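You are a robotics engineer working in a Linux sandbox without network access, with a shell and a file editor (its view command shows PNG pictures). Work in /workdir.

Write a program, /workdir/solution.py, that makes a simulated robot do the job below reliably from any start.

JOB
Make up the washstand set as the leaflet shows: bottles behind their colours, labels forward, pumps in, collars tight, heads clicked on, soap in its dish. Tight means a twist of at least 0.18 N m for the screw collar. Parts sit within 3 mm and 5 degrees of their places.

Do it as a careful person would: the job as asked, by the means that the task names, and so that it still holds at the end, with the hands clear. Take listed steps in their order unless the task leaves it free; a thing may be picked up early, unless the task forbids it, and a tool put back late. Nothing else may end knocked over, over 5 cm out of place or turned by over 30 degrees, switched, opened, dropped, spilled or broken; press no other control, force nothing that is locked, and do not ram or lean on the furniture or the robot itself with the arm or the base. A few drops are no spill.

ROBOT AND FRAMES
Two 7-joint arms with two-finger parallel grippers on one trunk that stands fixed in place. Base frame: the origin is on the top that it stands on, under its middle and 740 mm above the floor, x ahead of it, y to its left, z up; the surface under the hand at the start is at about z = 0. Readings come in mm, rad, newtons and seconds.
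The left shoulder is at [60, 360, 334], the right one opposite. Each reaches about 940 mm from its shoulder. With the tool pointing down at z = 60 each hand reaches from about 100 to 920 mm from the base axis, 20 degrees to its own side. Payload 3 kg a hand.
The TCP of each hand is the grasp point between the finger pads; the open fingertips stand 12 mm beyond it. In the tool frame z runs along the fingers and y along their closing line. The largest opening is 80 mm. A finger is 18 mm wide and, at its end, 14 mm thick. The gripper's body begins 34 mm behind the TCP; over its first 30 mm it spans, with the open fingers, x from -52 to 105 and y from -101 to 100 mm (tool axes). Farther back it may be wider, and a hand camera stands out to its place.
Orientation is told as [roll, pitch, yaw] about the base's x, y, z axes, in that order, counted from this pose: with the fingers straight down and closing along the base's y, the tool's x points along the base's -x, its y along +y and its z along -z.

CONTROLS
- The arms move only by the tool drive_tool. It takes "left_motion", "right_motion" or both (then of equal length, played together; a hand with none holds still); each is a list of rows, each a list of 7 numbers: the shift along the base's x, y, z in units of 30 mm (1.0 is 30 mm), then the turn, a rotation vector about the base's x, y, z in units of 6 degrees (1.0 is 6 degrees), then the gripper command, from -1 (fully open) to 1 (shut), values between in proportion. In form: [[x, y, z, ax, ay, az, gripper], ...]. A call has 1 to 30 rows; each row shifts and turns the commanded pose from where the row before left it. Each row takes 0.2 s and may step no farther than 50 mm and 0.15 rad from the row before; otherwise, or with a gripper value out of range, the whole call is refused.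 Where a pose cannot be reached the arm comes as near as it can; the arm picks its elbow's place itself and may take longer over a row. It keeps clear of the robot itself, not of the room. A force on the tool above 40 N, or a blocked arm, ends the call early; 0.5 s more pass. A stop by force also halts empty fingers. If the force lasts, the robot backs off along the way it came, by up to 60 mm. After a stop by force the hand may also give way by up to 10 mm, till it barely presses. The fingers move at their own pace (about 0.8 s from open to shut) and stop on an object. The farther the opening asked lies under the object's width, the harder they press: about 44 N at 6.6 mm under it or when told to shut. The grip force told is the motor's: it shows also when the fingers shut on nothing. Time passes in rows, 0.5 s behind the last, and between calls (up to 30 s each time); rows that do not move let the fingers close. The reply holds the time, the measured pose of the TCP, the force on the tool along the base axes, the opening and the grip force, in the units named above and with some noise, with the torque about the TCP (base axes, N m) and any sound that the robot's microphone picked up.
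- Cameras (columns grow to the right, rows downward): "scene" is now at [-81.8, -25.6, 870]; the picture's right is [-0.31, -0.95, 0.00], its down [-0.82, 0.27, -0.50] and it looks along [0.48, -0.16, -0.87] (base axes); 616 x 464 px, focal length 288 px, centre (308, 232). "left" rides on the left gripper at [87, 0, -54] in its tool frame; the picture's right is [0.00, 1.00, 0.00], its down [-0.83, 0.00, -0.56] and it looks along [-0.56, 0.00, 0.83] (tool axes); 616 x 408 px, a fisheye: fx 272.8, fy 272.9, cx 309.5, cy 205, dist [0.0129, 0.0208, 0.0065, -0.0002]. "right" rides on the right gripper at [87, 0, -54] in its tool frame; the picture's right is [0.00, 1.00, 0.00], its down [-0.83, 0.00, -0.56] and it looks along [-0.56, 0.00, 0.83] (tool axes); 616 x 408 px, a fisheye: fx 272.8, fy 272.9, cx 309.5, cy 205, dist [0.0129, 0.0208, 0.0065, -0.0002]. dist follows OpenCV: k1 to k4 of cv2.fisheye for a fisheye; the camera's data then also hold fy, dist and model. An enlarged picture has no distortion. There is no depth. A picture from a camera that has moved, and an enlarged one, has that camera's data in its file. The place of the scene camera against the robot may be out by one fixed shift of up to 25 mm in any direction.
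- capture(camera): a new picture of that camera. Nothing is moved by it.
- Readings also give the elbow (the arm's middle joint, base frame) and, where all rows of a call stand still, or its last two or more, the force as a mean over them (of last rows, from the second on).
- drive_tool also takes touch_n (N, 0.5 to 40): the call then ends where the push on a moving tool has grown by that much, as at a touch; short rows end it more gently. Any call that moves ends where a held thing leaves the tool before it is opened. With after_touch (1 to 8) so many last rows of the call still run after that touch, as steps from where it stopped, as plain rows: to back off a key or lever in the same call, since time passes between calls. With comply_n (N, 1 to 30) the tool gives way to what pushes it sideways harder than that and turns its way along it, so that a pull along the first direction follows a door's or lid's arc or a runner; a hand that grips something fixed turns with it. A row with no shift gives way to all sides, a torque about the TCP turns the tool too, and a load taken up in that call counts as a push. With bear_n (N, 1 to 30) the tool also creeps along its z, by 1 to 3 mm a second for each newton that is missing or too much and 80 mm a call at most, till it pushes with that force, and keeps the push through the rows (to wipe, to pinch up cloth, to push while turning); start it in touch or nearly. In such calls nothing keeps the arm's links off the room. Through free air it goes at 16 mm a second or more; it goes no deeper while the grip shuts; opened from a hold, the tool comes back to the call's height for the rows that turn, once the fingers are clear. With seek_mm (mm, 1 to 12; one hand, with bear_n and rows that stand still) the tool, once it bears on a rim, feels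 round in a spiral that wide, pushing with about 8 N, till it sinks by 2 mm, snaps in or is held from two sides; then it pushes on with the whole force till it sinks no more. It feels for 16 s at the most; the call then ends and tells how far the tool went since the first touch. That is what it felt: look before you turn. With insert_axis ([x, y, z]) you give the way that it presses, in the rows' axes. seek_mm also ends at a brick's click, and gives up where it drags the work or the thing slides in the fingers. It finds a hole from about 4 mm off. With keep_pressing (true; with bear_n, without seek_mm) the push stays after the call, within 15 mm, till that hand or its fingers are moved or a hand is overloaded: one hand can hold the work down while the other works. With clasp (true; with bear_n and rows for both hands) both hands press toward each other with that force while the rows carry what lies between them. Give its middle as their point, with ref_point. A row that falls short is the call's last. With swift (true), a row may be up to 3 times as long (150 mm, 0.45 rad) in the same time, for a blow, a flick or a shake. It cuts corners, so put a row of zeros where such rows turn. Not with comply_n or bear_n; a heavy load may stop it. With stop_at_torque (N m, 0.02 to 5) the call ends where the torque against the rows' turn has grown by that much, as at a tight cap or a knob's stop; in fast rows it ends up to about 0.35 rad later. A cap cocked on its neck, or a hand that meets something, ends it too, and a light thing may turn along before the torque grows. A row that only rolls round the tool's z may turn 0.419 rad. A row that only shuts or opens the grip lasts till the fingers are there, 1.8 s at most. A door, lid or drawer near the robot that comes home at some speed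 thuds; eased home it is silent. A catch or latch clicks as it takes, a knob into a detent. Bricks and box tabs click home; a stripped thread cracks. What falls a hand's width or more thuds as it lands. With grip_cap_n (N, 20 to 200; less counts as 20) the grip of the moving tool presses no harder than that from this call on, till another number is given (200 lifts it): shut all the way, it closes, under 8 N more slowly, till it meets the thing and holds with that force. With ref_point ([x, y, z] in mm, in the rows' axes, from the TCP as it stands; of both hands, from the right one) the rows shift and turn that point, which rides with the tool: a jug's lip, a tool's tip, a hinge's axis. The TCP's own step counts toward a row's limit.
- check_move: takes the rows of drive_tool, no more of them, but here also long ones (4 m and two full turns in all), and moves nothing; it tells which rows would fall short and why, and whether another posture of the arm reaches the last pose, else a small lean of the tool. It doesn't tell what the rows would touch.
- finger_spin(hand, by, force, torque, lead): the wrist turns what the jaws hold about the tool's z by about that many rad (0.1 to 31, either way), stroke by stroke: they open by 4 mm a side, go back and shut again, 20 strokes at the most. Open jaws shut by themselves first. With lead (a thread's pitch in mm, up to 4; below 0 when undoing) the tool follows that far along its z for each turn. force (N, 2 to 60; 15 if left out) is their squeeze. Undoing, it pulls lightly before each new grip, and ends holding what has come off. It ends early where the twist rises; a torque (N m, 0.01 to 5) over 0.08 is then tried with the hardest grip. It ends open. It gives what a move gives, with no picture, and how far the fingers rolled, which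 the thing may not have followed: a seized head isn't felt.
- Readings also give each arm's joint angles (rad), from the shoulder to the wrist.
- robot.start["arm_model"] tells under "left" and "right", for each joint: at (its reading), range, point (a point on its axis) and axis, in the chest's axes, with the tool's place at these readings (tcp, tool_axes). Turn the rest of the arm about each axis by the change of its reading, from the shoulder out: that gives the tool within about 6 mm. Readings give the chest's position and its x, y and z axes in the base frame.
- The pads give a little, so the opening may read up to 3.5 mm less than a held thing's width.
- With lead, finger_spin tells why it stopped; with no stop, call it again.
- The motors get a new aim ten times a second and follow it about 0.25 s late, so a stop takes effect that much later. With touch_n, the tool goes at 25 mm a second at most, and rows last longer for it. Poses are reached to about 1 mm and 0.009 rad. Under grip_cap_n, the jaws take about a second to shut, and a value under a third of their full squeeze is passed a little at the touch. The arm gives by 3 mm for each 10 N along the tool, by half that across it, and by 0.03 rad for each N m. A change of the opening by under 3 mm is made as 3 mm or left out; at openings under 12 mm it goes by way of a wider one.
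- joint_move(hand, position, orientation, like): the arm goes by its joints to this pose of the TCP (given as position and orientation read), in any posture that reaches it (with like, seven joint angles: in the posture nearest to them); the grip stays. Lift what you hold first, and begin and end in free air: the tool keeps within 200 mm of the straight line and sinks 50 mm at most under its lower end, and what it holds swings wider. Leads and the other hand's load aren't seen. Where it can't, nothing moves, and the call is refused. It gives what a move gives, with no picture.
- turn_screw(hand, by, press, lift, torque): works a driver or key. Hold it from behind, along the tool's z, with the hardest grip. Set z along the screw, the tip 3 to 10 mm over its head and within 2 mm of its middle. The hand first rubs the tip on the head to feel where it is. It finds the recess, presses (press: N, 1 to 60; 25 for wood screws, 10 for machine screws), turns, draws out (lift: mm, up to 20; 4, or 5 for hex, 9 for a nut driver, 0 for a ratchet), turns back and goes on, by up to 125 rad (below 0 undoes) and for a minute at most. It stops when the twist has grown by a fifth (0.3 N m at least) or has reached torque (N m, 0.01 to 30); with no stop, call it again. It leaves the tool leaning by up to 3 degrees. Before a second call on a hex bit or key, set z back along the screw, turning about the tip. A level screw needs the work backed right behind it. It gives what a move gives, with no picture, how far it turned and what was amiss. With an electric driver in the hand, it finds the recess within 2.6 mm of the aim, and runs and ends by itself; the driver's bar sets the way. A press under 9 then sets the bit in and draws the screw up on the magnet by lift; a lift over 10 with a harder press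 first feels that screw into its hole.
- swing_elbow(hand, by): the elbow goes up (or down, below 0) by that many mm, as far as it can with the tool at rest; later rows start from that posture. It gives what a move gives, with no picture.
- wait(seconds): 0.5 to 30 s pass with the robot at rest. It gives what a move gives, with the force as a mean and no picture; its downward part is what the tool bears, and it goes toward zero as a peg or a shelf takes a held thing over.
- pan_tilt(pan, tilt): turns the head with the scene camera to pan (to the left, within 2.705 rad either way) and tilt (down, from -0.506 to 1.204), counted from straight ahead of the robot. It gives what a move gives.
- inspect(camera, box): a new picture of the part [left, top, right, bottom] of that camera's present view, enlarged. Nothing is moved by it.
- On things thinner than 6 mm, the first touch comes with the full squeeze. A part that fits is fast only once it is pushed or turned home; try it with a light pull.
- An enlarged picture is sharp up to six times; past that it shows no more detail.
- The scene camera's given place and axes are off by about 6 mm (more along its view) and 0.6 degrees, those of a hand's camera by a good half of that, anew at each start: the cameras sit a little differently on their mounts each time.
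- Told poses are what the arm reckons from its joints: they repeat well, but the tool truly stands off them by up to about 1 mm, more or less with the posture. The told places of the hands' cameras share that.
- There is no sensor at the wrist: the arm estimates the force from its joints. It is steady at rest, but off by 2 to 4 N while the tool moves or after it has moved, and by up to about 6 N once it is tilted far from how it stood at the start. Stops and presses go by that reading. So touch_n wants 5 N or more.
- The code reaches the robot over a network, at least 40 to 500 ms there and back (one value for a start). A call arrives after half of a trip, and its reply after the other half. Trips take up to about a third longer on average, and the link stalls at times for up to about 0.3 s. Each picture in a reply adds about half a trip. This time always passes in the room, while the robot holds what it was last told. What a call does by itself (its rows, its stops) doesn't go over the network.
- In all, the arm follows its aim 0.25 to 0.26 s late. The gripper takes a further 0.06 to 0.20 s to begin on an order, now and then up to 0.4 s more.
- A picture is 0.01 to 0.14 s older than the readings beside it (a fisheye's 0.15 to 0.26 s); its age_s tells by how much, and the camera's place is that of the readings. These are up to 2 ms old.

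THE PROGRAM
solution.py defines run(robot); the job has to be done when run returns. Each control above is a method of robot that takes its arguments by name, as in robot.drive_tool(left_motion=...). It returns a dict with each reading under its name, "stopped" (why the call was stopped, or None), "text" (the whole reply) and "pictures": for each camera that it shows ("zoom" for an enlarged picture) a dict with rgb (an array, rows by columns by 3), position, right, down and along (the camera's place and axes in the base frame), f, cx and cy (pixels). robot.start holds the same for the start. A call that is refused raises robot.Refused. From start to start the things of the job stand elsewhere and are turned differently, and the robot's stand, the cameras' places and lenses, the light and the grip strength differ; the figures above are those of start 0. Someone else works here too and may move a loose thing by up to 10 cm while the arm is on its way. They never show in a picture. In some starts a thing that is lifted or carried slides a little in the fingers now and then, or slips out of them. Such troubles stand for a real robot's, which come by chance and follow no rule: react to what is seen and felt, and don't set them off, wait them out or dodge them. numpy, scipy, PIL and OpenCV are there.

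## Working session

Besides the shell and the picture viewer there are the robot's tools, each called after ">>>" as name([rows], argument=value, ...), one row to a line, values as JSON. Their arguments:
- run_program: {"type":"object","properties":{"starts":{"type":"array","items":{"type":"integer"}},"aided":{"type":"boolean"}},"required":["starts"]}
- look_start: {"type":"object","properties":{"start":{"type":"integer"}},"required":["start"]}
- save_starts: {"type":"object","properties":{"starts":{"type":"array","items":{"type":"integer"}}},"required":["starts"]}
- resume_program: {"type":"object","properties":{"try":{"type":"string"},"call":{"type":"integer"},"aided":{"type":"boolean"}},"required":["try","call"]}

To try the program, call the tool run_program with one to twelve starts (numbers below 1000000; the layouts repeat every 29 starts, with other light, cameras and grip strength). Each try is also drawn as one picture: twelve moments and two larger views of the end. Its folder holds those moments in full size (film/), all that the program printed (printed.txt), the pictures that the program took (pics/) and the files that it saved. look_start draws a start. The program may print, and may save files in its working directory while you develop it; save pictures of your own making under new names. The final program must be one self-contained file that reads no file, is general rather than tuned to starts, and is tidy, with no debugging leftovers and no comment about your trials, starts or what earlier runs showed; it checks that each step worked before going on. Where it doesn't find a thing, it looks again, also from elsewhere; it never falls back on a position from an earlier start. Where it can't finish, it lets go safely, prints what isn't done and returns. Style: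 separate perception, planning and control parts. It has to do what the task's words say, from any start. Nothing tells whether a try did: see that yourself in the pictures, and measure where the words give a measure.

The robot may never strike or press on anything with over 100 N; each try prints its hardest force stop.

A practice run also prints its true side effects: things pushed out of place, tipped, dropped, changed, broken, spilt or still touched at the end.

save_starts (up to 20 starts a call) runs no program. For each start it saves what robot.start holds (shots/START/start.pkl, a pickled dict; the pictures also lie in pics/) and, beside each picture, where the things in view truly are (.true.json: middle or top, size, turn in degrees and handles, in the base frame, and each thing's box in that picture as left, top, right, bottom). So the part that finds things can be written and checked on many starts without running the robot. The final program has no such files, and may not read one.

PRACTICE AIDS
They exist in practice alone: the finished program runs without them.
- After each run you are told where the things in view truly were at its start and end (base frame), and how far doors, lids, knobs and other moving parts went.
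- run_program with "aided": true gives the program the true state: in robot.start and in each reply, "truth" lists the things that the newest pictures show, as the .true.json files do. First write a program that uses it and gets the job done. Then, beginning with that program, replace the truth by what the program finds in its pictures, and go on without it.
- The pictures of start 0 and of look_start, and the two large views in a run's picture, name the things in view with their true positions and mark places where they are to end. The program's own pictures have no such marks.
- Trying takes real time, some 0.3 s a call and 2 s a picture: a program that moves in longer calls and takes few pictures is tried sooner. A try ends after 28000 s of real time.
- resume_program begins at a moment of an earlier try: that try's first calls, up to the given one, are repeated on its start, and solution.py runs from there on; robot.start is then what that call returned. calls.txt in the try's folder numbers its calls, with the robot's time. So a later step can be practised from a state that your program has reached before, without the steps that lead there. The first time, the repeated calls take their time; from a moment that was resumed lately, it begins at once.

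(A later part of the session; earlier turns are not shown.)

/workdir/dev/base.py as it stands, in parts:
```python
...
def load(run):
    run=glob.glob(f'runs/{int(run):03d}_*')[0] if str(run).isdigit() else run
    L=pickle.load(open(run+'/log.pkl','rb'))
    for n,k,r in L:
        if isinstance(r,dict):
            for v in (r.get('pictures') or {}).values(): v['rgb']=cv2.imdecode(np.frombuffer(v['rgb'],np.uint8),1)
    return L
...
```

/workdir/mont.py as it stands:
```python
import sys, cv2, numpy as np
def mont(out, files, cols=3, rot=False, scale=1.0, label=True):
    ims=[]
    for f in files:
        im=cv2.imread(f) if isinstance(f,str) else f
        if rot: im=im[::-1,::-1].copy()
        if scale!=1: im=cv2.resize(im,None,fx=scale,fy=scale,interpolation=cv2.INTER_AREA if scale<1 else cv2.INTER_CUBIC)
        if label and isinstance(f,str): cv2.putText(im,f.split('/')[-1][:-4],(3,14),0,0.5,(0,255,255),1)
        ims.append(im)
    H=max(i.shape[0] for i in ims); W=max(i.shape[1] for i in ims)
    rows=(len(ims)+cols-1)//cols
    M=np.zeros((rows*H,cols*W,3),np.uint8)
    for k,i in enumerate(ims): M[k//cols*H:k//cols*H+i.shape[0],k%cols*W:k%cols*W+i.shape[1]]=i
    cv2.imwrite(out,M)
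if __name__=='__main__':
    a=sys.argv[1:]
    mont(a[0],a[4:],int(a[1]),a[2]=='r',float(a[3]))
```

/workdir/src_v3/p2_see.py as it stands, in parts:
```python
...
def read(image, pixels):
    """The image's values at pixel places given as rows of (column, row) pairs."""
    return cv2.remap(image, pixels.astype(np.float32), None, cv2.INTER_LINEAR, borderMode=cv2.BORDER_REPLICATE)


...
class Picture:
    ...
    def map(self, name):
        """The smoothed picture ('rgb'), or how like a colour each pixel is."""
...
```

```bash
cd /workdir; sed -n 330,600p src/p4_plan.py
```

```text
        samples = np.vstack([np.linspace(a, b, 2 + int((abs(b - a) / (*6 * [0.05], 0.15)).max()))
                             for a, b in zip(route, route[1:])])
        tools = arm_frames(samples)[0]
        under_way = np.linalg.norm(tools[:, None, :2, 3] - end_tools[:, :2, 3], axis=2).min(1) > 40
        if (((samples < JOINT_RANGE[0] + 0.01) | (samples > JOINT_RANGE[1] - 0.01)).any()
                or own_gaps(samples).min() < own_room or -tools[:, 2, 2].max() < steepest
                or (tools[under_way, 2, 3] - hang < floor).any()):
            return False
        wanted = np.minimum(end_gaps, 0.7 * end_gaps) + margin / 300 * distances(tools[:, None], end_tools) - 2
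        wanted = np.minimum(margin, wanted.min(1))
        return all((room(tools[part], samples[part]) >= wanted[part]).all() for part in (np.s_[2::6], np.s_[:]))

    for floor, margin in ((NECK_TOP + 12, 25), (0, 25), (0, 9)):
        route = next(filter(is_free, routes_over(start, goal)), None)
        if not route and not floor:
            out, home = (way_out(is_free, room, end) for end in ends)
            middle = next(filter(is_free, routes_over(out[-1], home[-1])), None) or search_route(is_free, out[-1], home[-1])
            route = middle and out[:-1] + middle + home[-2::-1]
        if route:
            return shortened(route, is_free)
    raise NoWay('there is no free way for the arm')


def view_poses(target, distance, headings, leans):
    """Tool poses from which the camera has the target in the part of its view that is free of the fingers."""
    rotations = np.array([tool_rotation(heading, lean) for heading in headings for lean in leans])
    sight = np.array([-np.sin(24 * DEG), 0, np.cos(24 * DEG)])
    return make_pose(target - rotations @ (CAMERA_IN_TOOL[:3, 3] + distance * sight), rotations)


def survey_poses(variant):
    """Tool poses high over the table whose pictures together show all of it. Each variant has its own."""
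    stations = [(-62, 21), (-40, -6), (-18, 21), (4, -6), (26, 21), (44, -6), (70, -2), (70, 21)]
    aside, reach, height = [(0, 330, 380), (-10, 390, 370), (8, 360, 340)][variant % 3]
    return [make_pose(place(flat_pose(*SHOULDER[:2], 0, (azimuth + aside) * DEG), (reach, 0, height)),
                      tool_rotation((azimuth + aside) * DEG, lean * DEG)) for azimuth, lean in stations]


def plan_view(scene, joints, points, distance=230, heading=None, leans=(-10, 5, 20, 35), lowest=175, normals=None):
    """A tool pose near the present posture with a clear view of the points, about from the heading if given.

    Points that have normals are only seen from the side that they face.
    """
    headings = np.arange(0, 360, 30) * DEG if heading is None else heading + np.arange(-45, 46, 15) * DEG
    obstacles, screens, best = Obstacles(scene), scene.screens(), (np.inf, None)
    for farther in (0, 60, 130):
        tools = view_poses(points.mean(0), distance + farther, headings, np.array(leans) * DEG)
        costs = obstacles.costs(tools, 80, least=18) + np.where(tools[:, 2, 3] < lowest, np.inf, farther / 15)
        costs += 0.5 * np.linalg.norm(postures(tools)[0] - joints, axis=1) + 20 * ramp(tools[:, 0, 3], 100, 0)
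        if heading is not None:
            costs += 4 * abs(wrap(heading_of(tools) - heading))
        for cost, tool in zip(costs[costs < best[0]], tools[costs < best[0]]):
            eye = place(tool, CAMERA_IN_TOOL[:3, 3])
            unseen = blocked(eye, points + 0.1 * (eye - points), screens)
            if normals is not None:
                unseen |= (unit(eye - points) * normals).sum(1) < 0.3
            if unseen.mean() < 0.85 and cost + 30 * unseen.mean() < best[0]:
                best = (cost + 30 * unseen.mean(), tool)
    if best[1] is None:
        raise Trouble('there is no place to look from')
    return best[1]


PICK_PLAY, PUT_PLAY = 16, 10         # by so much the fingers open wider than the part
LOW_HOVER = 10
DETOUR = 14                          # the cost of putting a part down on its way
LAID, FLIPPED = 60, 120              # the cost of leaving it on its side, or upside down


@dataclass
class Transfer:
    """A way to take a part: the tool in the part's frame when it grips, and as it counts from then on."""
    cost: float
    part: Thing
    pick: np.ndarray
    put: np.ndarray
    width: float
    direct: bool = True      # the part can go on to its seat without being put down
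    cramped: bool = False    # the hand has room only close to the grasp

    @property
    def hover(self):
        return LOW_HOVER if self.cramped else HOVER

    @property
    def lift(self):
        return LOW_HOVER if self.cramped else self.part.kind.lift


def pick_costs(scene, part, grasps, hosts, wanted=None, cramped=False):
    hosts = [part] + [host for host in hosts if np.linalg.norm((host.middle - part.middle)[:2]) < host.shape.radius]
    rises = (0, LOW_HOVER) if cramped else {0, HOVER, part.kind.lift}
    return grasp_costs(Obstacles(scene, hosts=hosts), grasps, part.pose, PICK_PLAY, rises, wanted)


def put_costs(scene, part, grasps, seat, wanted=None):
    obstacles = Obstacles(scene, part, seat.hosts, seat.way())
    return grasp_costs(obstacles, grasps, seat.goal(), PUT_PLAY, {0, HOVER, seat.rise}, wanted)


def plan_transfers(scene, part, seat):
    """The ways to take an upright part straight to its seat, one for each family of grasps."""
    grasps = grasps_of(part.kind)
    picks = pick_costs(scene, part, grasps, seat.hosts + seat.sources)
    puts = put_costs(scene, part, grasps, seat, np.isin(grasps.families, grasps.families[np.isfinite(picks)]))
    return [Transfer(cost, part, grasps.poses[pick], grasps.poses[put], grasps.widths[pick])
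            for cost, pick, put in best_pairs(grasps, picks, puts)]


def open_places(scene, part, count=5):
    """A few bare places on the table that are easy to reach and far from the other things."""
    things = Obstacles(scene, part).all
    room = cKDTree(things[things[:, 2] < 300, :2]).query(scene.bare)[0]
    merits = (np.minimum(room, 120) - 0.15 * abs(radius_of(scene.bare) - 450)
              - 0.03 * np.linalg.norm(scene.bare - part.pose[:2, 3], axis=1))
    chosen = []
    for index in np.argsort(-merits):
        if room[index] > 50 and all(np.linalg.norm(scene.bare[index] - other) > 60 for other in chosen):
            chosen.append(scene.bare[index])
    return [(*spot, 0) for spot in chosen[:count]]


def ways_to_rest(part, grasp, width):
    """(cost, pose) for the ways in which the table lets a part be put down with this grasp, the best first.

    Best is upright, or so nearly that the part falls onto its foot; next, on its side.
    """
    fingers, rests = grasp[:3, 2], []
    for cost, down, spare in ((0, -UP, part.kind.rights), (LAID, unit(fingers * (1, 1, 0)), 15), (FLIPPED, UP, 0)):
        for miss in range(0, spare + 1, 5) if down @ fingers > -0.5 and down @ down > 0.5 else ():
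            below = down + np.tan(miss * DEG) * unit(fingers - (fingers @ down) * down)
            rest = part.shape.resting(unit(below))
            tool = (rest @ grasp)[None]
            fall = max(0, -table_gaps(tool, finger_boxes(width))[0])
            if unit(below) @ fingers > 0.45 and fall < 4 and table_gaps(tool, HAND_BOXES)[0] + fall > 4:
                topple = place(rest, part.shape.bulk)[2] / 2 if cost else 0
                rests.append((cost + miss / 3 + fall + topple, raised(rest, fall)))
    return rests


def aside_poses(scene, part, grasp, width):
    """(cost, pose) for where a part held by this grasp can be let go: in the open, or a pump in its stand."""
    obstacles, places = Obstacles(scene, part), open_places(scene, part)
    for cost, rest in ways_to_rest(part, grasp, width):
        spots = places
        if part.kind is INSERTS and tilt_of(rest) < DEG:
            spots = [(hole - rest)[:3, 3] for hole in scene.holes() if not scene.part_at(hole[:3, 3], part)]
        if spots:
            goals = np.array([flat_pose(*spot, yaw * DEG) @ rest for spot in spots for yaw in ALL_ROUND[::2]])
            costs = obstacles.costs(goals @ grasp, min(80, width + PUT_PLAY), (0, part.kind.lift))
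            costs += cost + np.repeat(np.arange(len(spots)), len(goals) // len(spots))
            if np.isfinite(costs.min()):
                return [(costs[index], goals[index]) for index in np.argsort(costs)[:np.isfinite(costs).sum()]]
    return []


def plan_aside(scene, part, grasp, width, seat=None):
    """The pose in which to put a part down for a while, such that it then gets on well: onto its foot, or to a seat."""
    def to_foot(pose):
        moved.pose = pose
        return (pick_costs(later, moved, grasps, [], wanted) + grasps.costs).min()

    def to_seat(pose):
        moved.pose = flat_pose(*pose[:2, 3], 0, yaw_of(pose))
        pairs = best_pairs(grasps, pick_costs(later, moved, grasps, [], wanted), puts)
        return pairs[0][0] if pairs else np.inf

    choices = aside_poses(scene, part, grasp, width)
    if not choices:
        raise Trouble(f'there is no place to put the {part.name} down')
    later, moved = copy.copy(scene), copy.copy(part)
    later.things, moved.pose = scene.others(part) + [moved], choices[0][1]
    if tilt_of(moved.pose) > 45 * DEG:
        grasps, onward = fallen_grasps(moved), to_foot
        state = LAID if tilt_of(moved.pose) < 135 * DEG else FLIPPED
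        wanted = np.array([any(cost < state for cost, _ in ways_to_rest(part, *hold))
                           for hold in zip(grasps.poses, grasps.widths)])
    elif seat and part.kind is not INSERTS and part.front_known:
        grasps, onward, choices = grasps_of(part.kind), to_seat, choices[:24]
        puts = put_costs(scene, part, grasps, seat)
        wanted = np.isin(grasps.families, grasps.families[np.isfinite(puts)])
    else:
        return moved.pose
    return min(choices, key=lambda choice: choice[0] + min(99, onward(choice[1])))[1]


def hemmed_in(scene, caddy):
    """The small loose parts that will be much harder to grip once the bottles stand in the caddy with their pumps."""
    def cost(state, part):
        grasps = grasps_of(part.kind) if part.upright else fallen_grasps(part)
        return (pick_costs(state, part, grasps, []) + grasps.costs).min()
    later = copy.copy(scene)
    later.things = scene.others(*scene.loose(BOTTLES), *scene.loose(INSERTS))
    for x, (shape, height) in itertools.product(POCKET_X, ((BOTTLE, 0), (INSERT, NECK_TOP))):
        later.add('', shape, caddy.pose @ flat_pose(x, POCKET_Y, POCKET_FLOOR + height))
    return [part for kind in (COLLARS, HEADS, SOAPS) for part in scene.loose(kind)
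            if np.linalg.norm(part.middle - caddy.middle) < 240 and cost(later, part) >= max(12, cost(scene, part) + 2)]


def plan_rescue(scene, part, hosts):
    """The best ways, if there are any, to take a part such that it can be put down in the open, upright if it can."""
    plans = []
    for cramped in (False, True):
        if cramped and (any(plan.cost < 2 * DETOUR + 10 for plan in plans) or part.pose[2, 3] > 100):
            break
        grasps = grasps_of(part.kind, cramped) if part.upright else fallen_grasps(part)
        leans = (180 - tilt_of(grasps.poses) / DEG) * part.upright
        costs = pick_costs(scene, part, grasps, hosts, cramped=cramped) + grasps.costs + np.maximum(leans - 40, 0) / 4
        choices = [(costs[index] + rest[0], index) for index in np.argsort(costs)[:min(150, np.isfinite(costs).sum())]
                   for rest in ways_to_rest(part, grasps.poses[index], grasps.widths[index])[:1]]
        for hope, index in sorted(choices)[:25]:
            grasp, width = grasps.poses[index], grasps.widths[index]
            for cost, _ in aside_poses(scene, part, grasp, width)[:1]:
                plans.append(Transfer(costs[index] + cost * (not part.upright) + DETOUR + 10 * cramped,
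                                      part, grasp, grasp, width, False, cramped))
            if plans and plans[-1].cramped == cramped and plans[-1].cost < hope + DETOUR + 10 * cramped + 20:
                break
    return plans


def peep_pose(obstacles, tool, opening, load, points, poor):
    """A pose at or beside the given one from which the load leaves the points in view, unlike the poor ones."""
    away = turn(2, heading_of(tool))[:, 0]
    tools = np.array([spun(shifted(tool, aside * away + up * UP), tool[:3, 3], angle * DEG)
                      for angle in (0, 25, -25, 45, -45)[:5 if poor else 1]
                      for aside, up in ((0, 0), (15, 0), (30, 0), (30, 20), (45, 15), (0, 30), (60, 25))])
    joints, strain = postures(tools)
    gaps = obstacles.clearance(tools, joints, opening, load)
    costs = np.arange(len(tools)) * 0.02 + sum(abs(wrap(heading_of(tools) - heading_of(pose))) < 0.3 for pose in poor)
    for index, pose in enumerate(tools):
        screens = [(pose, hand_screens(opening)), (pose @ inverse(load[0]), np.array(load[1]) + [[-3], [3]])]
        costs[index] += blocked(place(pose, CAMERA_IN_TOOL[:3, 3]), points, screens).mean()
    costs[1:][np.isinf(strain[1:]) | (gaps[1:] < min(8, gaps[0] - 0.5))] = np.inf
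    return tools[costs.argmin()]


def plan_strokes(scene, stack, collar):
    """The tool in the collar's frame at the start of a clockwise stroke, and the angle free for the stroke."""
    grasps, obstacles = grasps_of(COLLARS), Obstacles(scene, hosts=stack)
    grasps.poses = raised(grasps.poses, 1.5)
    tight = flat_pose(*collar.pose[:2, 3], POCKET_FLOOR + COLLAR_TIGHT)
    costs = grasp_costs(obstacles, grasps, tight, 12, (0, HOVER)) + grasps.costs
    wrists = postures(tight @ grasps.poses)[0][:, 6]
    best = (np.inf, None, 0)
    for family in set(grasps.families):
        members = np.flatnonzero(grasps.families == family)
        for first, steps in itertools.product(range(len(members)), (2, 3, 4, 6, 8)):
            span = members[(first - np.arange(steps + 1)) % len(members)]
            cost = costs[span].max() + 30 / steps
            if cost < best[0] and (abs(np.diff(wrists[span])) < 0.7).all():
                best = (cost, grasps.poses[span[0]], steps * 2 * np.pi / len(members))
    if best[1] is None:
        raise Trouble('there is no room to turn the collar')
    return best[1:]


def plan_regrip(scene, stack, start, goal):
    """The grasp, and its width, with which a head on its pump can be turned from one pose to another."""
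    grasps, obstacles = grasps_of(HEADS), Obstacles(scene, hosts=stack)
    costs = grasps.costs + sum(grasp_costs(obstacles, grasps, pose, PICK_PLAY, (0, HOVER)) for pose in (start, goal))
    if np.isinf(costs.min()):
        raise Trouble('there is no room to grip the head on its pump')
    return grasps.poses[costs.argmin()], grasps.widths[costs.argmin()]
```

```bash
cd /workdir; cat src/p1_shapes.py | sed -n 1,193p; sed -n 1,285p src/p2_see.py
```

```text
"""Makes up the washstand set with the right arm and its hand camera.

The file has five parts: geometry and shapes, perception, planning, control and the job.
Lengths are in mm and angles in rad; a pose is a 4 x 4 matrix in the base frame.
"""
import copy
import itertools
from contextlib import suppress
from dataclasses import dataclass, field

import cv2
import numpy as np
from scipy.spatial import cKDTree
from scipy.spatial.transform import Rotation

# ======================================================================================
# Geometry and shapes
# ======================================================================================

DEG = np.pi / 180
UP = np.array([0.0, 0.0, 1.0])
TOOL_DOWN = np.diag([-1.0, 1.0, -1.0])
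CORNERS = np.array(list(itertools.product((0, 1), repeat=3)))


class Trouble(Exception):
    """A step did not go as planned."""


class NoWay(Trouble):
    """The arm cannot get to a pose, but has touched nothing."""


class Gone(Trouble):
    """The fingers have found a part missing from the set."""


def turn(axis, angle):
    """Rotation matrices about a coordinate axis (0, 1 or 2), one for each angle."""
    angle = np.asarray(angle, float)
    i, j = (axis + 1) % 3, (axis + 2) % 3
    matrix = np.zeros(angle.shape + (3, 3))
    matrix[..., axis, axis] = 1
    matrix[..., i, i] = matrix[..., j, j] = np.cos(angle)
    matrix[..., j, i] = np.sin(angle)
    matrix[..., i, j] = -np.sin(angle)
    return matrix


def make_pose(position=(0, 0, 0), rotation=np.eye(3)):
    position, rotation = np.asarray(position, float), np.asarray(rotation, float)
    pose = np.zeros(np.broadcast_shapes(position.shape[:-1], rotation.shape[:-2]) + (4, 4))
    pose[..., :3, :3], pose[..., :3, 3], pose[..., 3, 3] = rotation, position, 1
    return pose


def flat_pose(x, y, z=0.0, yaw=0.0):
    return make_pose((x, y, z), turn(2, yaw))


def tool_rotation(heading, lean):
    """The tool pointing down, camera opposite the heading, wrist leaning toward the heading."""
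    return turn(2, heading) @ turn(1, lean) @ TOOL_DOWN


def inverse(pose):
    return np.linalg.inv(pose)


def place(pose, points):
    return np.asarray(points, float) @ pose[:3, :3].T + pose[:3, 3]


def shifted(pose, offset):
    return make_pose(offset) @ pose


def raised(pose, height):
    return shifted(pose, height * UP)


def spun(pose, centre, angle):
    """The pose turned about the vertical line through a point."""
    return make_pose(centre, turn(2, angle)) @ shifted(pose, -np.asarray(centre))


def wrap(angle, period=2 * np.pi):
    return (angle + period / 2) % period - period / 2


def unit(vectors):
    return vectors / np.maximum(np.linalg.norm(vectors, axis=-1, keepdims=True), 1e-12)


def yaw_of(pose):
    return np.arctan2(pose[..., 1, 0], pose[..., 0, 0])


def tilt_of(pose):
    return np.arccos(np.clip(pose[..., 2, 2], -1, 1))


def rotation_vector(rotation):
    return Rotation.from_matrix(rotation).as_rotvec()


def from_rotation_vector(vector):
    return Rotation.from_rotvec(vector).as_matrix()


def angle_between(a, b):
    return np.linalg.norm(rotation_vector(a[:3, :3].T @ b[:3, :3]))


def box(x, y, z):
    """A box as its lowest and highest corner; a single number means that far to both sides."""
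    return np.array([span if np.ndim(span) else (-span, span) for span in (x, y, z)], float).T


def box_corners(extent):
    return extent[CORNERS, np.arange(3)]


def box_skin(extent, step):
    """Points on the faces of a box."""
    counts = np.ceil((extent[1] - extent[0]) / step).astype(int) + 1
    grid = np.stack(np.meshgrid(*map(np.linspace, extent[0], extent[1], counts)), -1).reshape(-1, 3)
    return grid[(grid[:, None] == extent).any((1, 2))]


def sheet(corner, across, along, step):
    """Points on the parallelogram that two edges span from a corner."""
    a, b = (np.linspace(0, 1, 2 + int(np.linalg.norm(edge) / size)) for edge, size in zip((across, along), step))
    return (corner + a[:, None, None] * across + b[:, None] * along).reshape(-1, len(corner))


def ring(radius, z, count=36):
    angles = np.linspace(0, 2 * np.pi, count, endpoint=False)
    return np.stack([radius * np.cos(angles), radius * np.sin(angles), np.full(count, z)], 1)


def lathe(*profile):
    """Corners of a round convex body, from (radius, z) pairs."""
    return np.vstack([ring(radius, z) for radius, z in profile])


def rounded_box(half_x, half_y, bottom, top, radius):
    slopes = np.linspace(-np.pi / 2, np.pi / 2, 9)
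    ball = np.vstack([ring(np.cos(s), np.sin(s), 16) for s in slopes]).round(6)
    core = box(half_x - radius, half_y - radius, (bottom + radius, top - radius))
    return np.vstack([corner + radius * ball[(ball * (2 * side - 1) >= 0).all(1)]
                      for corner, side in zip(box_corners(core), CORNERS)])


def tube(start, end, radius):
    start, end = np.array(start, float), np.array(end, float)
    across = np.linalg.svd((end - start)[None])[2][1:]
    rim = ring(radius, 0, 12)[:, :2] @ across
    return np.vstack([start + rim, end + rim])


def loop(points):
    """The edges of a closed polygon, as pairs of points."""
    points = np.asarray(points, float)
    return np.stack([points, np.roll(points, -1, 0)], 1)


def rectangle(x, y, half_x, half_y, z):
    return loop([(x - half_x, y - half_y, z), (x + half_x, y - half_y, z),
                 (x + half_x, y + half_y, z), (x - half_x, y + half_y, z)])


@dataclass
class Shape:
    """A thing's form in its own frame."""
    pieces: list                 # convex point sets whose union gives the outline
    boxes: list                  # a coarse hull, for hiding and for collisions
    creases: np.ndarray = field(default_factory=lambda: np.zeros((0, 2, 3)))
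    skin: np.ndarray = None      # points for collisions; those on the boxes if left out

    def __post_init__(self):
        corners = np.vstack([box_corners(extent) for extent in self.boxes])
        self.bounds = np.array([corners.min(0), corners.max(0)])
        self.middle = self.bounds.mean(0)
        self.bulk = max(self.boxes, key=lambda extent: np.prod(extent[1] - extent[0])).mean(0)
        self.radius = np.linalg.norm(self.bounds[1] - self.middle)
        if self.skin is None:
            self.skin = np.vstack([box_skin(extent, np.clip(self.radius / 14, 6, 24)) for extent in self.boxes])

    def resting(self, down):
        """The pose in which the shape lies on the table with this direction of its own pointing down."""
        rotation = Rotation.align_vectors([-UP], [down])[0].as_matrix()
        return make_pose(-(np.vstack(self.pieces) @ rotation[2]).min() * UP, rotation)


# ======================================================================================
# Perception
# ======================================================================================

CAMERA_IN_TOOL = make_pose((86.4, 0, -53.9), [[0, -0.8267, -0.5626], [1, 0, 0], [0, -0.5626, 0.8267]])
COARSE = (14, 10, 7, 5, 3.5)     # how far an outline looks for its edges, step by step
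FINE = (2.5, 1.6, 1.0, 0.7, 0.7)


def ramp(values, low, high):
    return np.clip((values - low) / (high - low), 0, 1)


# How like a colour a pixel is, from its red/green, blue/green and brightness against the wood's.
COLOURS = {
    'yellow': lambda r, b, v: ramp(-b - r, 0.4, 0.8) * ramp(r, -0.6, -0.4) * ramp(v, -1.3, -0.9),
    'green': lambda r, b, v: ramp(-r - 0.5 * b, 0.35, 0.65) * ramp(r, -0.35, -0.55) * ramp(b, 0.5, 0.3),
    'purple': lambda r, b, v: ramp(b, 0.55, 0.85) * ramp(r, -0.3, -0.15),
    'pink': lambda r, b, v: (ramp(r + 0.55 * b, 0.0, 0.1) * ramp(r, 0.45, 0.3) * ramp(b, 0.06, 0.18)
                             * ramp(b, 0.75, 0.6) * ramp(v, -0.8, -0.5)),
    'black': lambda r, b, v: ramp(v - 0.9 * np.clip(b, -0.3, 0.45), -0.8, -1.3) * ramp(b, 0.9, 0.7)
                             * ramp(r, -0.7, -0.5),
    'pale': lambda r, b, v: (ramp(b - r, 0.25, 0.5) * ramp(b, 0.8, 0.65) * ramp(r, -0.55, -0.42)
                             * ramp(r, -0.04, -0.12) * ramp(v, -1.0, -0.6)),
    'wood': lambda r, b, v: (ramp(b - r, 0.5, 0.3) * ramp(b, -0.65, -0.45) * ramp(abs(r + 0.4 * b), 0.22, 0.12)
                             * ramp(v, -1.5, -1.1)),
    'black or grey': lambda r, b, v: np.maximum(COLOURS['black'](r, b, v), COLOURS['pale'](r, b, v)),
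    'warm pale': lambda r, b, v: (ramp(b - r, 0.12, 0.36) * ramp(b, 0.8, 0.65) * ramp(r, -0.55, -0.42)
                                  * ramp(r, 0.0, -0.07) * ramp(v, -1.0, -0.6)),
    'warm pink': lambda r, b, v: np.maximum(COLOURS['pink'](r, b, v), ramp(r + 0.55 * b, 0.13, 0.24)
                                            * ramp(r, 0.65, 0.52) * ramp(b, 0.5, 0.35) * ramp(v, -1.5, -1.1)),
}
# A sheen turns black parts grey, and light from the table warms the sides of the light ones.
SHADES = {'black': ('black', 'black or grey'), 'pale': ('pale', 'warm pale'), 'pink': ('warm pink',)}


def tints(rgb):
    logs = np.log(cv2.GaussianBlur(rgb.astype(np.float32), (0, 0), 0.7) + 6)
    return np.dstack([logs[..., 0] - logs[..., 1], logs[..., 2] - logs[..., 1], logs.max(2)])


def read(image, pixels):
    """The image's values at pixel places given as rows of (column, row) pairs."""
    return cv2.remap(image, pixels.astype(np.float32), None, cv2.INTER_LINEAR, borderMode=cv2.BORDER_REPLICATE)


def to_pixels(lens, local):
    """Projects points that are given in the camera's axes."""
    x, y, z = np.moveaxis(local, -1, 0)
    if lens.get('model') == 'fisheye':
        across = np.hypot(x, y) + 1e-9
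        angle = np.minimum(np.arctan2(across, z), 1.5)
        gain = angle * np.polyval(np.r_[lens['dist'][::-1], 1], angle ** 2) / across
    else:
        gain = 1 / np.maximum(z, 1.0)
    return np.stack([lens['cx'] - 0.5 + lens['f'] * gain * x,
                     lens['cy'] - 0.5 + lens.get('fy', lens['f']) * gain * y], -1)


def crosses(start, ways, boxes):
    """Which of the lines from a start, each as long as its way, meet any of the boxes."""
    low, high = ((boxes[:, side, None] - start) / ways for side in (0, 1))
    enter, leave = np.minimum(low, high).max(2), np.maximum(low, high).min(2)
    return ((enter < leave) & (enter < 1) & (leave > 0)).any(0)


def blocked(eye, points, blockers):
    """Which of the points lie behind or inside any of the (pose, boxes) pairs, seen from the eye."""
    hidden = np.zeros(len(points), bool)
    for pose, boxes in blockers:
        back, boxes = inverse(pose), np.array(boxes)
        start = place(back, eye)
        ways = place(back, points) - start
        ways[abs(ways) < 1e-9] = 1e-9
        near = crosses(start, ways, np.array([[boxes[:, 0].min(0), boxes[:, 1].max(0)]]))
        hidden[near] |= crosses(start, ways[near], boxes)
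    return hidden


@dataclass
class Calibration:
    """What is learnt about the hand camera at the start."""
    mount: np.ndarray = field(default_factory=lambda: np.eye(4))   # its true pose against the told one
    wood: np.ndarray = None                                        # the table's tints


class Picture:
    """A picture of the hand camera, with the hand as it stood."""

    def __init__(self, data, calibration, hand):
        self.rgb, self.calibration, self.hand = data['rgb'], calibration, hand
        self.lens = {key: value for key, value in data.items() if key != 'rgb'}
        left, _, right = np.linalg.svd(np.stack([data['right'], data['down'], data['along']], 1))
        self.told = make_pose(data['position'], left @ right)
        self.maps = {}

    @property
    def camera(self):
        return self.told @ self.calibration.mount

    @property
    def eye(self):
        return self.camera[:3, 3]

    def project(self, points):
        camera = self.camera
        return to_pixels(self.lens, (points - camera[:3, 3]) @ camera[:3, :3])

    def shows(self, points, blockers=()):
        pixels = self.project(points)
        inside = ((pixels > 4) & (pixels < np.array(self.rgb.shape[1::-1]) - 5)).all(1)
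        inside &= unit(points - self.eye) @ self.camera[:3, 2] > 0.5
        inside[inside] = ~blocked(self.eye, points[inside], [self.hand, *blockers])
        return inside

    def map(self, name):
        """The smoothed picture ('rgb'), or how like a colour each pixel is."""
        if name not in self.maps:
            if name == 'rgb':
                self.maps[name] = cv2.GaussianBlur(self.rgb.astype(np.float32), (0, 0), 0.8)
            else:
                against_wood = np.moveaxis(tints(self.rgb) - self.calibration.wood, 2, 0)
                self.maps[name] = COLOURS[name](*against_wood).astype(np.float32)
        return self.maps[name]

    def likeness(self, colour, points):
        return read(self.map(colour), self.project(points)[None])[0]


def spread_along(edges, lengths, step):
    """Evenly spaced points on the edges, and the edge that each lies on."""
    ends = np.cumsum(lengths)
    marks = np.arange(step / 2, ends[-1], step)
    index = np.searchsorted(ends, marks)
    share = ((ends[index] - marks) / lengths[index])[:, None]
    return edges[index, 0] * share + edges[index, 1] * (1 - share), index


def outline(picture, shape, pose, count=180):
    """Points of the shape's outline and creases: places, outward normals in the picture, which are outline."""
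    pieces = [place(pose, piece) for piece in shape.pieces]
    mask = np.zeros(picture.rgb.shape[:2], np.uint8)
    edges = []
    for piece in pieces:
        pixels = np.clip(picture.project(piece), -1e4, 1e4).astype(np.float32)
        hull = cv2.convexHull(pixels, clockwise=False, returnPoints=False)[:, 0]
        cv2.fillConvexPoly(mask, np.round(pixels[hull] * 16).astype(np.int32), 1, shift=4)
        edges.append(loop(piece[hull]))
    outer_count = sum(map(len, edges))
    edges = np.vstack(edges + [place(pose, shape.creases)])
    along = np.diff(picture.project(edges), axis=1)[:, 0]
    lengths = np.linalg.norm(along, axis=1)
    shares = lengths + 0.5 * lengths.mean()      # so that tight bends, with their short edges, get their due
    points, index = spread_along(edges, shares, shares.sum() / count)
    normals, outer = unit(along[index])[:, ::-1] * (1, -1), index < outer_count
    covered = read(mask, (picture.project(points) + 2.5 * normals)[None])[0] > 0
    body = pose, [extent + [[0.4], [-0.4]] for extent in shape.boxes]
    keep = ~np.where(outer, covered, blocked(picture.eye, points, [body]))
    return points[keep], normals[keep], outer[keep]


def slid_onto(picture, shape, colour, pose, reach):
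    """Slides a pose on the level to where its outline best bounds the colour. Tells how well, and that pose."""
    points, normals, outer = outline(picture, shape, pose, 80)
    points, normals = points[outer], normals[outer]
    shifts = sheet((-reach, -reach, 0), np.array((2 * reach, 0, 0)), np.array((0, 2 * reach, 0)), (3, 3))
    pixels = picture.project(points + shifts[:, None])
    gap = 2.8 * picture.lens['f'] / np.linalg.norm(place(pose, shape.middle) - picture.eye) * normals
    contrasts = np.mean([read(picture.map(shade), pixels - gap) - read(picture.map(shade), pixels + gap)
                         for shade in SHADES.get(colour, [colour])], (0, 2))
    return contrasts.max(), shifted(pose, shifts[contrasts.argmax()])


@dataclass
class Edges:
    """Edges found next to a shape's outline in one picture."""
    points: np.ndarray       # on the shape
    slopes: np.ndarray       # mm that the outline moves outward for a mm that a point moves
    offsets: np.ndarray      # mm from the outline out to the edge
    strengths: np.ndarray
    contrasts: np.ndarray    # the thing's colour inside the outline less that outside; nan at creases
    pixel: float             # mm for a pixel
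    total: int               # outline points, the hidden ones too


def find_edges(picture, shape, colour, pose, reach, blockers):
    points, normals, outer = outline(picture, shape, pose)
    total = len(points)
    shown = picture.shows(points, blockers)
    if shown.sum() < 8:
        return None
    points, normals, outer = points[shown], normals[shown], outer[shown]
    pixels = picture.project(points)
    slopes = np.stack([((picture.project(points + 0.1 * axis) - pixels) * normals).sum(1) / 0.1
                       for axis in np.eye(3)], 1)
    scales = np.linalg.norm(slopes, axis=1)
    steps = np.maximum(reach * scales, 2.5) / 10
    line = pixels[:, None] + normals[:, None] * (steps[:, None] * np.arange(-15, 16))[..., None]

    shades = [picture.map(shade) for shade in SHADES.get(colour, [colour])]
    rgb = read(picture.map('rgb'), line)
    change = np.linalg.norm(rgb[:, 6:27] - rgb[:, 4:25], axis=2) / np.minimum(2 * steps, 2.5)[:, None]
    sums = np.cumsum([read(shade, line) for shade in shades], 2)
    fall = (sums[..., 4:25] - sums[..., 0:21] - sums[..., 9:30] + sums[..., 5:26]).max(0) / 4
    belief = np.where(outer[:, None], 0.08 + np.maximum(fall, 0), 0.5)
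    softened = change / (change + 0.25 * rgb[:, 5:26].mean(2) + 8)
    best = (softened * belief * np.exp(-0.5 * (np.arange(-10, 11) / 8) ** 2))[:, 1:-1].argmax(1) + 1
    rows = np.arange(len(points))
    for _ in range(3):
        best = np.clip(best + change[rows[:, None], best[:, None] + (-1, 0, 1)].argmax(1) - 1, 1, 19)
    before, peak, after = (change[rows, best + side] for side in (-1, 0, 1))
    between = np.clip(0.5 * (after - before) / np.maximum(2 * peak - before - after, 1e-6), -1, 1)
    strengths = ramp(softened[rows, best], 0.04, 0.2) * ramp(belief[rows, best], -0.1, 0.4)

    gap = np.maximum(1.2 * scales, 2)[:, None] * normals
    contrasts = np.max([np.subtract(*read(shade, np.stack([pixels - gap, pixels + gap]))) for shade in shades], 0)
    return Edges(points, slopes / scales[:, None], (best + between - 10) * steps / scales, strengths,
                 np.where(outer, contrasts, np.nan), 1 / np.median(scales), total)


LIKELY, SURE = 0.4, 0.55     # a fit with a score under the first is a miss; over the second, it is trusted


@dataclass
class Fit:
    pose: np.ndarray
    seen: float = 0.0        # share of the outline that is in view
    contrast: float = 0.0    # how much the thing's colour ends at the outline
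    sharp: float = 0.0       # share of the outline in view with an edge right on it

    @property
    def score(self):
        return (self.contrast + self.sharp) / 2 * min(1.0, self.seen / 0.25)

    @property
    def certain(self):
        """Whether the fit shows a thing to be there that wasn't known before."""
        return self.score > SURE and self.sharp > 0.7 and self.seen > 0.4


def fit_pose(pictures, shape, colour, pose, slack, blockers=(), reaches=COARSE + FINE,
             axes=np.eye(3), pivot=None, mount_slack=None):
    """Moves the shape from a first pose till its outline lies on the pictures' edges.

    slack tells how far the pose may be out, along and about the given axes through the pivot (a point
    of the shape, its middle if left out). With mount_slack the camera's mount is corrected in the same go.
    """
    first, calibration, pivot = pose, pictures[0].calibration, shape.middle if pivot is None else pivot
    firmness = 1 / np.r_[slack, np.full(6, 1e-6) if mount_slack is None else mount_slack] ** 2
    found = []
    for reach in reaches:
        centre = place(pose, pivot)
        found = [(picture, find_edges(picture, shape, colour, pose, reach, blockers)) for picture in pictures]
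        found = [(picture, edges) for picture, edges in found if edges]
        if not found:
            return Fit(pose)
        rates = np.vstack([np.hstack([
            edges.slopes @ axes, np.cross(edges.points - centre, edges.slopes) @ axes,
            -edges.slopes @ picture.camera[:3, :3],
            -np.cross(edges.points - picture.eye, edges.slopes) @ picture.camera[:3, :3]])
            for picture, edges in found])
        offsets = np.concatenate([edges.offsets for _, edges in found])
        noise = np.concatenate([np.full(len(edges.points), max(0.15, 0.6 * edges.pixel, reach / 5))
                                for _, edges in found])
        trust = np.concatenate([edges.strengths * 30 / edges.total for _, edges in found]) / noise ** 2
        drift = np.r_[(centre - place(first, pivot)) @ axes,
                      rotation_vector(pose[:3, :3] @ first[:3, :3].T) @ axes,
                      calibration.mount[:3, 3], rotation_vector(calibration.mount[:3, :3])]
        drift[6:] *= mount_slack is not None
        step = np.zeros(12)
        for width in (4, 2, 1.5, 1.5):
            weights = trust / (1 + ((offsets - rates @ step) / (width * noise)) ** 2) ** 2
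            step = np.linalg.solve((rates.T * weights) @ rates + np.diag(firmness),
                                   rates.T @ (weights * offsets) - firmness * drift)
        move = make_pose(centre + axes @ step[:3], from_rotation_vector(axes @ step[3:6]))
        pose = move @ shifted(pose, -centre)
        if mount_slack is not None:
            calibration.mount = calibration.mount @ make_pose(step[6:9], from_rotation_vector(step[9:]))
    sharp = np.concatenate([(abs(e.offsets) < max(0.45, 1.2 * e.pixel)) & (e.strengths > 0.15) for _, e in found])
    contrasts = np.concatenate([edges.contrasts for _, edges in found])
    contrasts = contrasts[~np.isnan(contrasts)] if shape.pieces else sharp
    seen = max(len(edges.points) / edges.total for _, edges in found)
    return Fit(pose, seen, contrasts.mean() if len(contrasts) else 0.0, sharp.mean())
```

```bash
cd /workdir; cat dev/g.sh; cat tmp/a2.py; cat tmp/b2.py; ls runs | tail -14; dev/g.sh 030_start36 "TROUBLE" 32 6 | cut -c1-200 | head -60
```

```text
#!/bin/bash
# g.sh run_start pattern before after
echo "=== $1 $2"; grep -v "scene:\|caddy again\|PUSH -\|front [a-z]* bottle" runs/$1/dbg.txt | grep -m1 -B$3 -A$4 "$2" | sed 's/; the commanded pose.*//; s/  */ /g' | cut -c1-170
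exec(open('dev/base.py').read())
L=load(sys.argv[1]); a,b=map(int,sys.argv[2:4]); P=np.array(list(map(float,sys.argv[4:6])))
for i in range(a,b):
    n,k,r=L[i]
    if not isinstance(r,dict) or 'right_position' not in r: continue
    ts=r.get('truth') or []
    def near(key):
        c=[t for t in ts if key in t['name'] and np.linalg.norm(np.array(t['centre'][:2])-P)<20]
        return (c[0]['centre'],c[0]['foot_top_z'][0],c[0]['yaw'],c[0]['tilt']) if c else None
    odd=[l for l in r['text'].split('\n') if l.startswith(('heard','stopped'))]
    print(i,r['t'],r['right_position'],'w',r['right_grip_width'],'F',r['right_force'],'Tz',r['right_torque'][2],*[near(k) for k in sys.argv[6:]],[o[:70] for o in odd])
"""b2.py run:call ... montage over several runs"""
exec(open('dev/base.py').read())
ims=[]; cache={}
for a in sys.argv[1:]:
    d,c=a.split(':')
    if d not in cache: cache={d:cal_of(f'runs/{d}')}
    P=cache[d][1]; p=min(P,key=lambda p:abs(p.call-int(c))); im=p.rgb[...,::-1].copy(); im=cv2.resize(im,(400,int(400*im.shape[0]/im.shape[1])))
    cv2.putText(im,f'{d[4:]}:{p.call}',(5,20),0,0.6,(0,0,255),2); ims.append(im)
h=max(i.shape[0] for i in ims); ims=[np.pad(i,((0,h-i.shape[0]),(0,0),(0,0))) for i in ims]
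while len(ims)%3: ims.append(0*ims[0])
cv2.imwrite('tmp/v.png',np.vstack([np.hstack(ims[i:i+3]) for i in range(0,len(ims),3)]))
029_start41
029_start43
030_start32
030_start36
030_start38
030_start40
030_start42
030_start44
030_start45
030_start46
030_start47
030_start48
030_start63
030_start72
=== 030_start36 TROUBLE
[192] host pump score 0.95 sharp 0.98 seen 0.89 moved [ 0.18 0.14 -0.05] |err [-0.4 1.2 0.3] tilt 0.4/0
[195] touch at 4.3
[198] check collar score 0.92 sharp 0.95 seen 0.71 shift [-2.36 1.12 -0.84] tilt 1.2 spin 0.0 |err [-0.8 1.3 0.7] tilt 1.2/0
[198] strokes of 90 lean 20
[211] stroke 207 27 STOP Tz 0.37 dz -0.1 true yaw 138.0 118.0
[247] stroke 921 47 STOP Tz 0.19 dz -0.2 true yaw 153.0 112.0
[251] stroke 937 16 STOP Tz 0.1 dz 0.3 true yaw 149.0 112.0
[255] stroke 954 17 STOP Tz 0.2 dz -0.0 true yaw 149.0 112.0
[258] check collar score 0.76 sharp 0.93 seen 0.66 shift [-3.43 -0.24 -0.02] tilt 3.0 spin -0.0 |err [-0.8 0.5 0.2] tilt 3.0/0
[258] == collar cost 5.6 lean 0 t 517.7 
[263] take collar score 0.92 sharp 0.98 seen 1.0 moved 2.3 |err [-0.8 1.7 0.3] tilt 0.1/0
[266] width 31.4 32 18.3
[272] held collar score 0.85 sharp 0.96 seen 0.86 slip [-1.56 -0.6 -0.89] 0.5 |err [ 0.6 1.9 -0.1] tilt 0.5/0
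[272] host pump score 1.0 sharp 1.0 seen 0.77 moved [1.23 0.96 0.02] |err [0.9 1.7 0.1] tilt 0.4/0
[275] touch at -0.7
[278] check collar score 0.94 sharp 0.96 seen 0.68 shift [-1.88 0.87 -0.43] tilt 2.2 spin 0.0 |err [0.2 1.5 0.8] tilt 2.2/0
[278] strokes of 120 lean 0
[287] stroke 229 108 STOP Tz 0.3 dz 0.0 true yaw 30.0 118.0
[315] stroke 905 38 STOP Tz 0.23 dz 0.4 true yaw 73.0 112.0
[319] stroke 910 5 STOP Tz 0.12 dz 0.2 true yaw 70.0 112.0
[323] stroke 917 7 STOP Tz 0.14 dz 0.3 true yaw 69.0 112.0
[326] check collar score 0.79 sharp 0.87 seen 0.56 shift [-1.94 -0.86 0.04] tilt 0.5 spin -0.0 |err [-0.3 -0.2 0.2] tilt 0.5/0
[326] == collar cost 5.8 lean 0 t 666.6 
[330] take collar score 0.93 sharp 0.98 seen 1.0 moved 1.9 |err [-0.4 1.7 0.1] tilt 0.1/0
[333] width 31.4 32 18.7
[338] held collar score 0.92 sharp 0.98 seen 0.76 slip [-0.55 0.56 -0.02] 0.3 |err [ 1.3 -0.3 -0.2] tilt 0.4/0
[338] host pump score 1.0 sharp 1.0 seen 0.9 moved [ 2.01 0.11 -0.14] |err [1.1 1.1 0.1] tilt 0.5/0
[341] touch at 1.7
[344] check collar score 0.77 sharp 0.94 seen 0.84 shift [-1.33 -0.16 3.21] tilt 2.6 spin 0.0 |err [0.9 1. 0.5] tilt 2.6/8
[344] strokes of 120 lean 0
[369] stroke 716 115 STOP Tz 0.14 dz 0.8 true yaw -156.0 115.0
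[385] drive_tool: stopped in row 12 (right hand): the held thing left the tool
[385] TROUBLE the move was stopped: stopped in row 12 (right hand): the held thing left the tool
[402] strokes of 120 lean 0
[406] TROUBLE the grip missed the collar
[430] spot black 0 [ 876. -704. 17.] collar 0.45 0.83 1.0 82 |err [ 501.6 -540.4 -106.8] tilt 81.7/0
[434] spot black 0 [48. 4. 17.] collar 0.24 0.4 0.48 91 |err [-264.7 245.4 -105.2] tilt 90.9/0
[438] spot black 0 [ 876. -748. 17.] collar 0.42 0.69 1.0 98 |err [ 521.8 -548.6 -105. ] tilt 98.5/0
[444] spot black 0 [428. -80. 17.] head 0.39 0.47 0.85 0 |err [-101.8 310.4 10.3] yaw -106.5 tilt 0.0/0
```

```bash
cd /workdir; cat > tmp/c1.py <<'E'
exec(open('dev/base.py').read())
L=load(sys.argv[1]); a,b=map(int,sys.argv[2:4])
for i in range(a,b):
    n,k,r=L[i]
    if not isinstance(r,dict) or 'right_position' not in r: continue
    ts=r.get('truth') or []
    P=np.array(r['right_position'][:2])
    def near(key):
        c=[t for t in ts if key in t['name'] and np.linalg.norm(np.array(t['centre'][:2])-P)<45]
        return (c[0]['centre'],c[0]['yaw'],c[0]['tilt']) if c else None
    odd=[l for l in r['text'].split('\n') if l.startswith(('heard','stopped'))]
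    print(i,r['t'],r['right_position'],np.round(np.degrees(r['right_orientation'])).tolist(),'w',r['right_grip_width'],r['right_grip_force'],'F',r['right_force'],'T',r['right_torque'],*[near(k) for k in sys.argv[4:]],[o[:50] for o in odd], k.get('grip_cap_n',''))
E
python3 tmp/c1.py runs/030_start36 366 388 bottle collar | sed 's/, /,/g' | cut -c1-260
```

```text
366 758.6 [429.0,-131.0,131.7] [1.0,0.0,-60.0] w 44.2 0.1 F [1.3,-1.9,0.5] T [0.03,0.06,0.22] ([424.0,-132.0,69.0],-139.0,0) ([424.0,-132.0,124.0],-39.0,0) [] 
367 762.7 [427.5,-131.0,134.7] [0.0,0.0,60.0] w 44.2 0.1 F [1.0,-2.0,0.9] T [0.03,0.24,0.01] ([424.0,-132.0,69.0],-139.0,0) ([424.0,-132.0,124.0],-39.0,0) [] 
368 764.1 [427.5,-131.0,134.7] [0.0,0.0,60.0] w 31.0 24.1 F [1.0,-1.9,0.9] T [0.03,0.2,0.03] ([425.0,-133.0,69.0],-139.0,1) ([426.0,-133.0,125.0],-39.0,1) [] 27.0
369 771.1 [426.7,-131.7,134.0] [-0.0,0.0,-55.0] w 31.0 24.1 F [0.0,-2.0,1.0] T [0.1,0.05,0.14] ([425.0,-131.0,69.0],-138.0,1) ([425.0,-130.0,124.0],-156.0,1) ['stopped in row 17 (right hand): the torque grew by'] 
370 772.1 [426.7,-131.7,133.9] [-0.0,0.0,-55.0] w 43.9 0.1 F [0.6,-1.7,0.4] T [0.14,0.03,0.16] ([425.0,-132.0,69.0],-138.0,0) ([425.0,-132.0,123.0],-156.0,0) [] 
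371 776.3 [428.3,-130.8,132.5] [0.0,0.0,60.0] w 43.9 0.1 F [-0.2,-1.8,0.6] T [-0.06,-0.15,0.11] ([425.0,-132.0,69.0],-138.0,0) ([425.0,-132.0,123.0],-156.0,0) [] 
372 777.6 [428.3,-130.7,132.4] [0.0,0.0,60.0] w 31.4 25.1 F [-0.3,-1.7,1.0] T [-0.06,-0.16,0.13] ([426.0,-133.0,69.0],-139.0,1) ([426.0,-134.0,124.0],-156.0,1) [] 27.0
373 783.0 [428.4,-131.1,133.2] [-0.0,0.0,22.0] w 31.4 24.5 F [-0.1,-1.1,-0.3] T [-0.23,0.12,0.11] ([425.0,-132.0,70.0],-139.0,1) ([425.0,-132.0,125.0],166.0,1) [] 
374 784.0 [428.4,-131.1,133.2] [-0.0,0.0,22.0] w 44.2 0.1 F [0.0,-0.2,-0.3] T [-0.14,0.11,0.07] ([425.0,-132.0,69.0],-139.0,0) ([425.0,-132.0,123.0],166.0,0) [] 
375 785.9 [427.5,-130.9,132.9] [0.0,-0.0,60.0] w 44.2 0.0 F [1.0,-1.4,0.0] T [-0.05,0.1,0.25] ([425.0,-132.0,69.0],-139.0,0) ([425.0,-132.0,123.0],166.0,0) [] 
376 787.5 [427.4,-130.9,132.8] [0.0,-0.0,60.0] w 30.7 24.6 F [1.0,-1.5,0.3] T [-0.05,0.11,0.24] ([426.0,-133.0,69.0],-139.0,1) ([426.0,-133.0,123.0],166.0,1) [] 27.0
377 791.6 [426.8,-131.7,131.7] [-1.0,0.0,-60.0] w 30.7 24.8 F [-3.1,-3.7,4.2] T [-0.3,0.4,0.08] ([425.0,-131.0,69.0],-139.0,1) ([426.0,-130.0,122.0],46.0,1) [] 
378 793.0 [426.7,-131.7,131.7] [-1.0,0.0,-60.0] w 43.6 0.0 F [0.9,-0.3,0.3] T [-0.17,0.0,0.09] ([424.0,-131.0,69.0],-139.0,0) ([424.0,-131.0,122.0],46.0,0) [] 
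379 797.2 [429.0,-130.7,130.8] [1.0,0.0,61.0] w 43.6 0.0 F [0.7,-2.1,-0.7] T [0.08,0.02,0.05] ([424.0,-131.0,69.0],-139.0,0) ([424.0,-131.0,122.0],46.0,0) [] 
380 798.6 [429.0,-130.8,131.8] [1.0,0.0,61.0] w 30.7 25.1 F [0.4,-2.0,-0.3] T [0.04,-0.05,0.1] ([426.0,-133.0,69.0],-139.0,1) ([427.0,-134.0,123.0],46.0,1) [] 27.0
381 803.9 [428.0,-131.8,130.9] [0.0,0.0,-60.0] w 30.7 24.5 F [-2.5,-3.6,4.1] T [-0.21,0.36,0.13] ([425.0,-130.0,69.0],-139.0,2) ([426.0,-129.0,122.0],-74.0,1) [] 
382 805.3 [427.9,-131.8,131.0] [-0.0,0.0,-60.0] w 43.6 0.1 F [0.7,-0.5,0.2] T [-0.09,0.1,0.12] ([424.0,-132.0,69.0],-139.0,0) ([424.0,-132.0,121.0],-74.0,0) [] 
383 809.5 [429.2,-130.1,131.0] [1.0,0.0,60.0] w 43.6 0.0 F [0.5,-0.7,0.2] T [-0.03,0.05,0.23] ([424.0,-132.0,69.0],-139.0,0) ([424.0,-132.0,121.0],-74.0,0) [] 
384 811.0 [429.2,-130.0,131.0] [1.0,0.0,60.0] w 30.7 24.8 F [0.4,-0.9,0.2] T [-0.03,0.04,0.27] ([426.0,-133.0,69.0],-139.0,2) ([427.0,-134.0,122.0],-75.0,2) [] 27.0
385 815.1 [429.1,-130.3,131.0] [1.0,-0.0,-23.0] w 3.3 0.1 F [1.0,-1.7,-0.6] T [0.11,0.23,0.24] ([416.0,-125.0,73.0],-138.0,15) ([407.0,-116.0,124.0],-106.0,15) ['stopped in row 12 (right hand): the held thing lef'] 
386 816.0 [429.1,-130.3,131.0] [1.0,-0.0,-23.0] w 13.9 0.0 F [0.9,-1.8,-0.6] T [0.1,0.21,0.23] ([417.0,-125.0,73.0],-139.0,15) ([407.0,-115.0,124.0],-106.0,15) [] 
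387 818.0 [428.4,-130.5,185.9] [1.0,-0.0,-23.0] w 13.9 0.0 F [1.1,-1.0,-2.6] T [0.08,0.14,0.08] ([417.0,-125.0,73.0],-139.0,15) ([407.0,-115.0,124.0],-106.0,15) [] 
```

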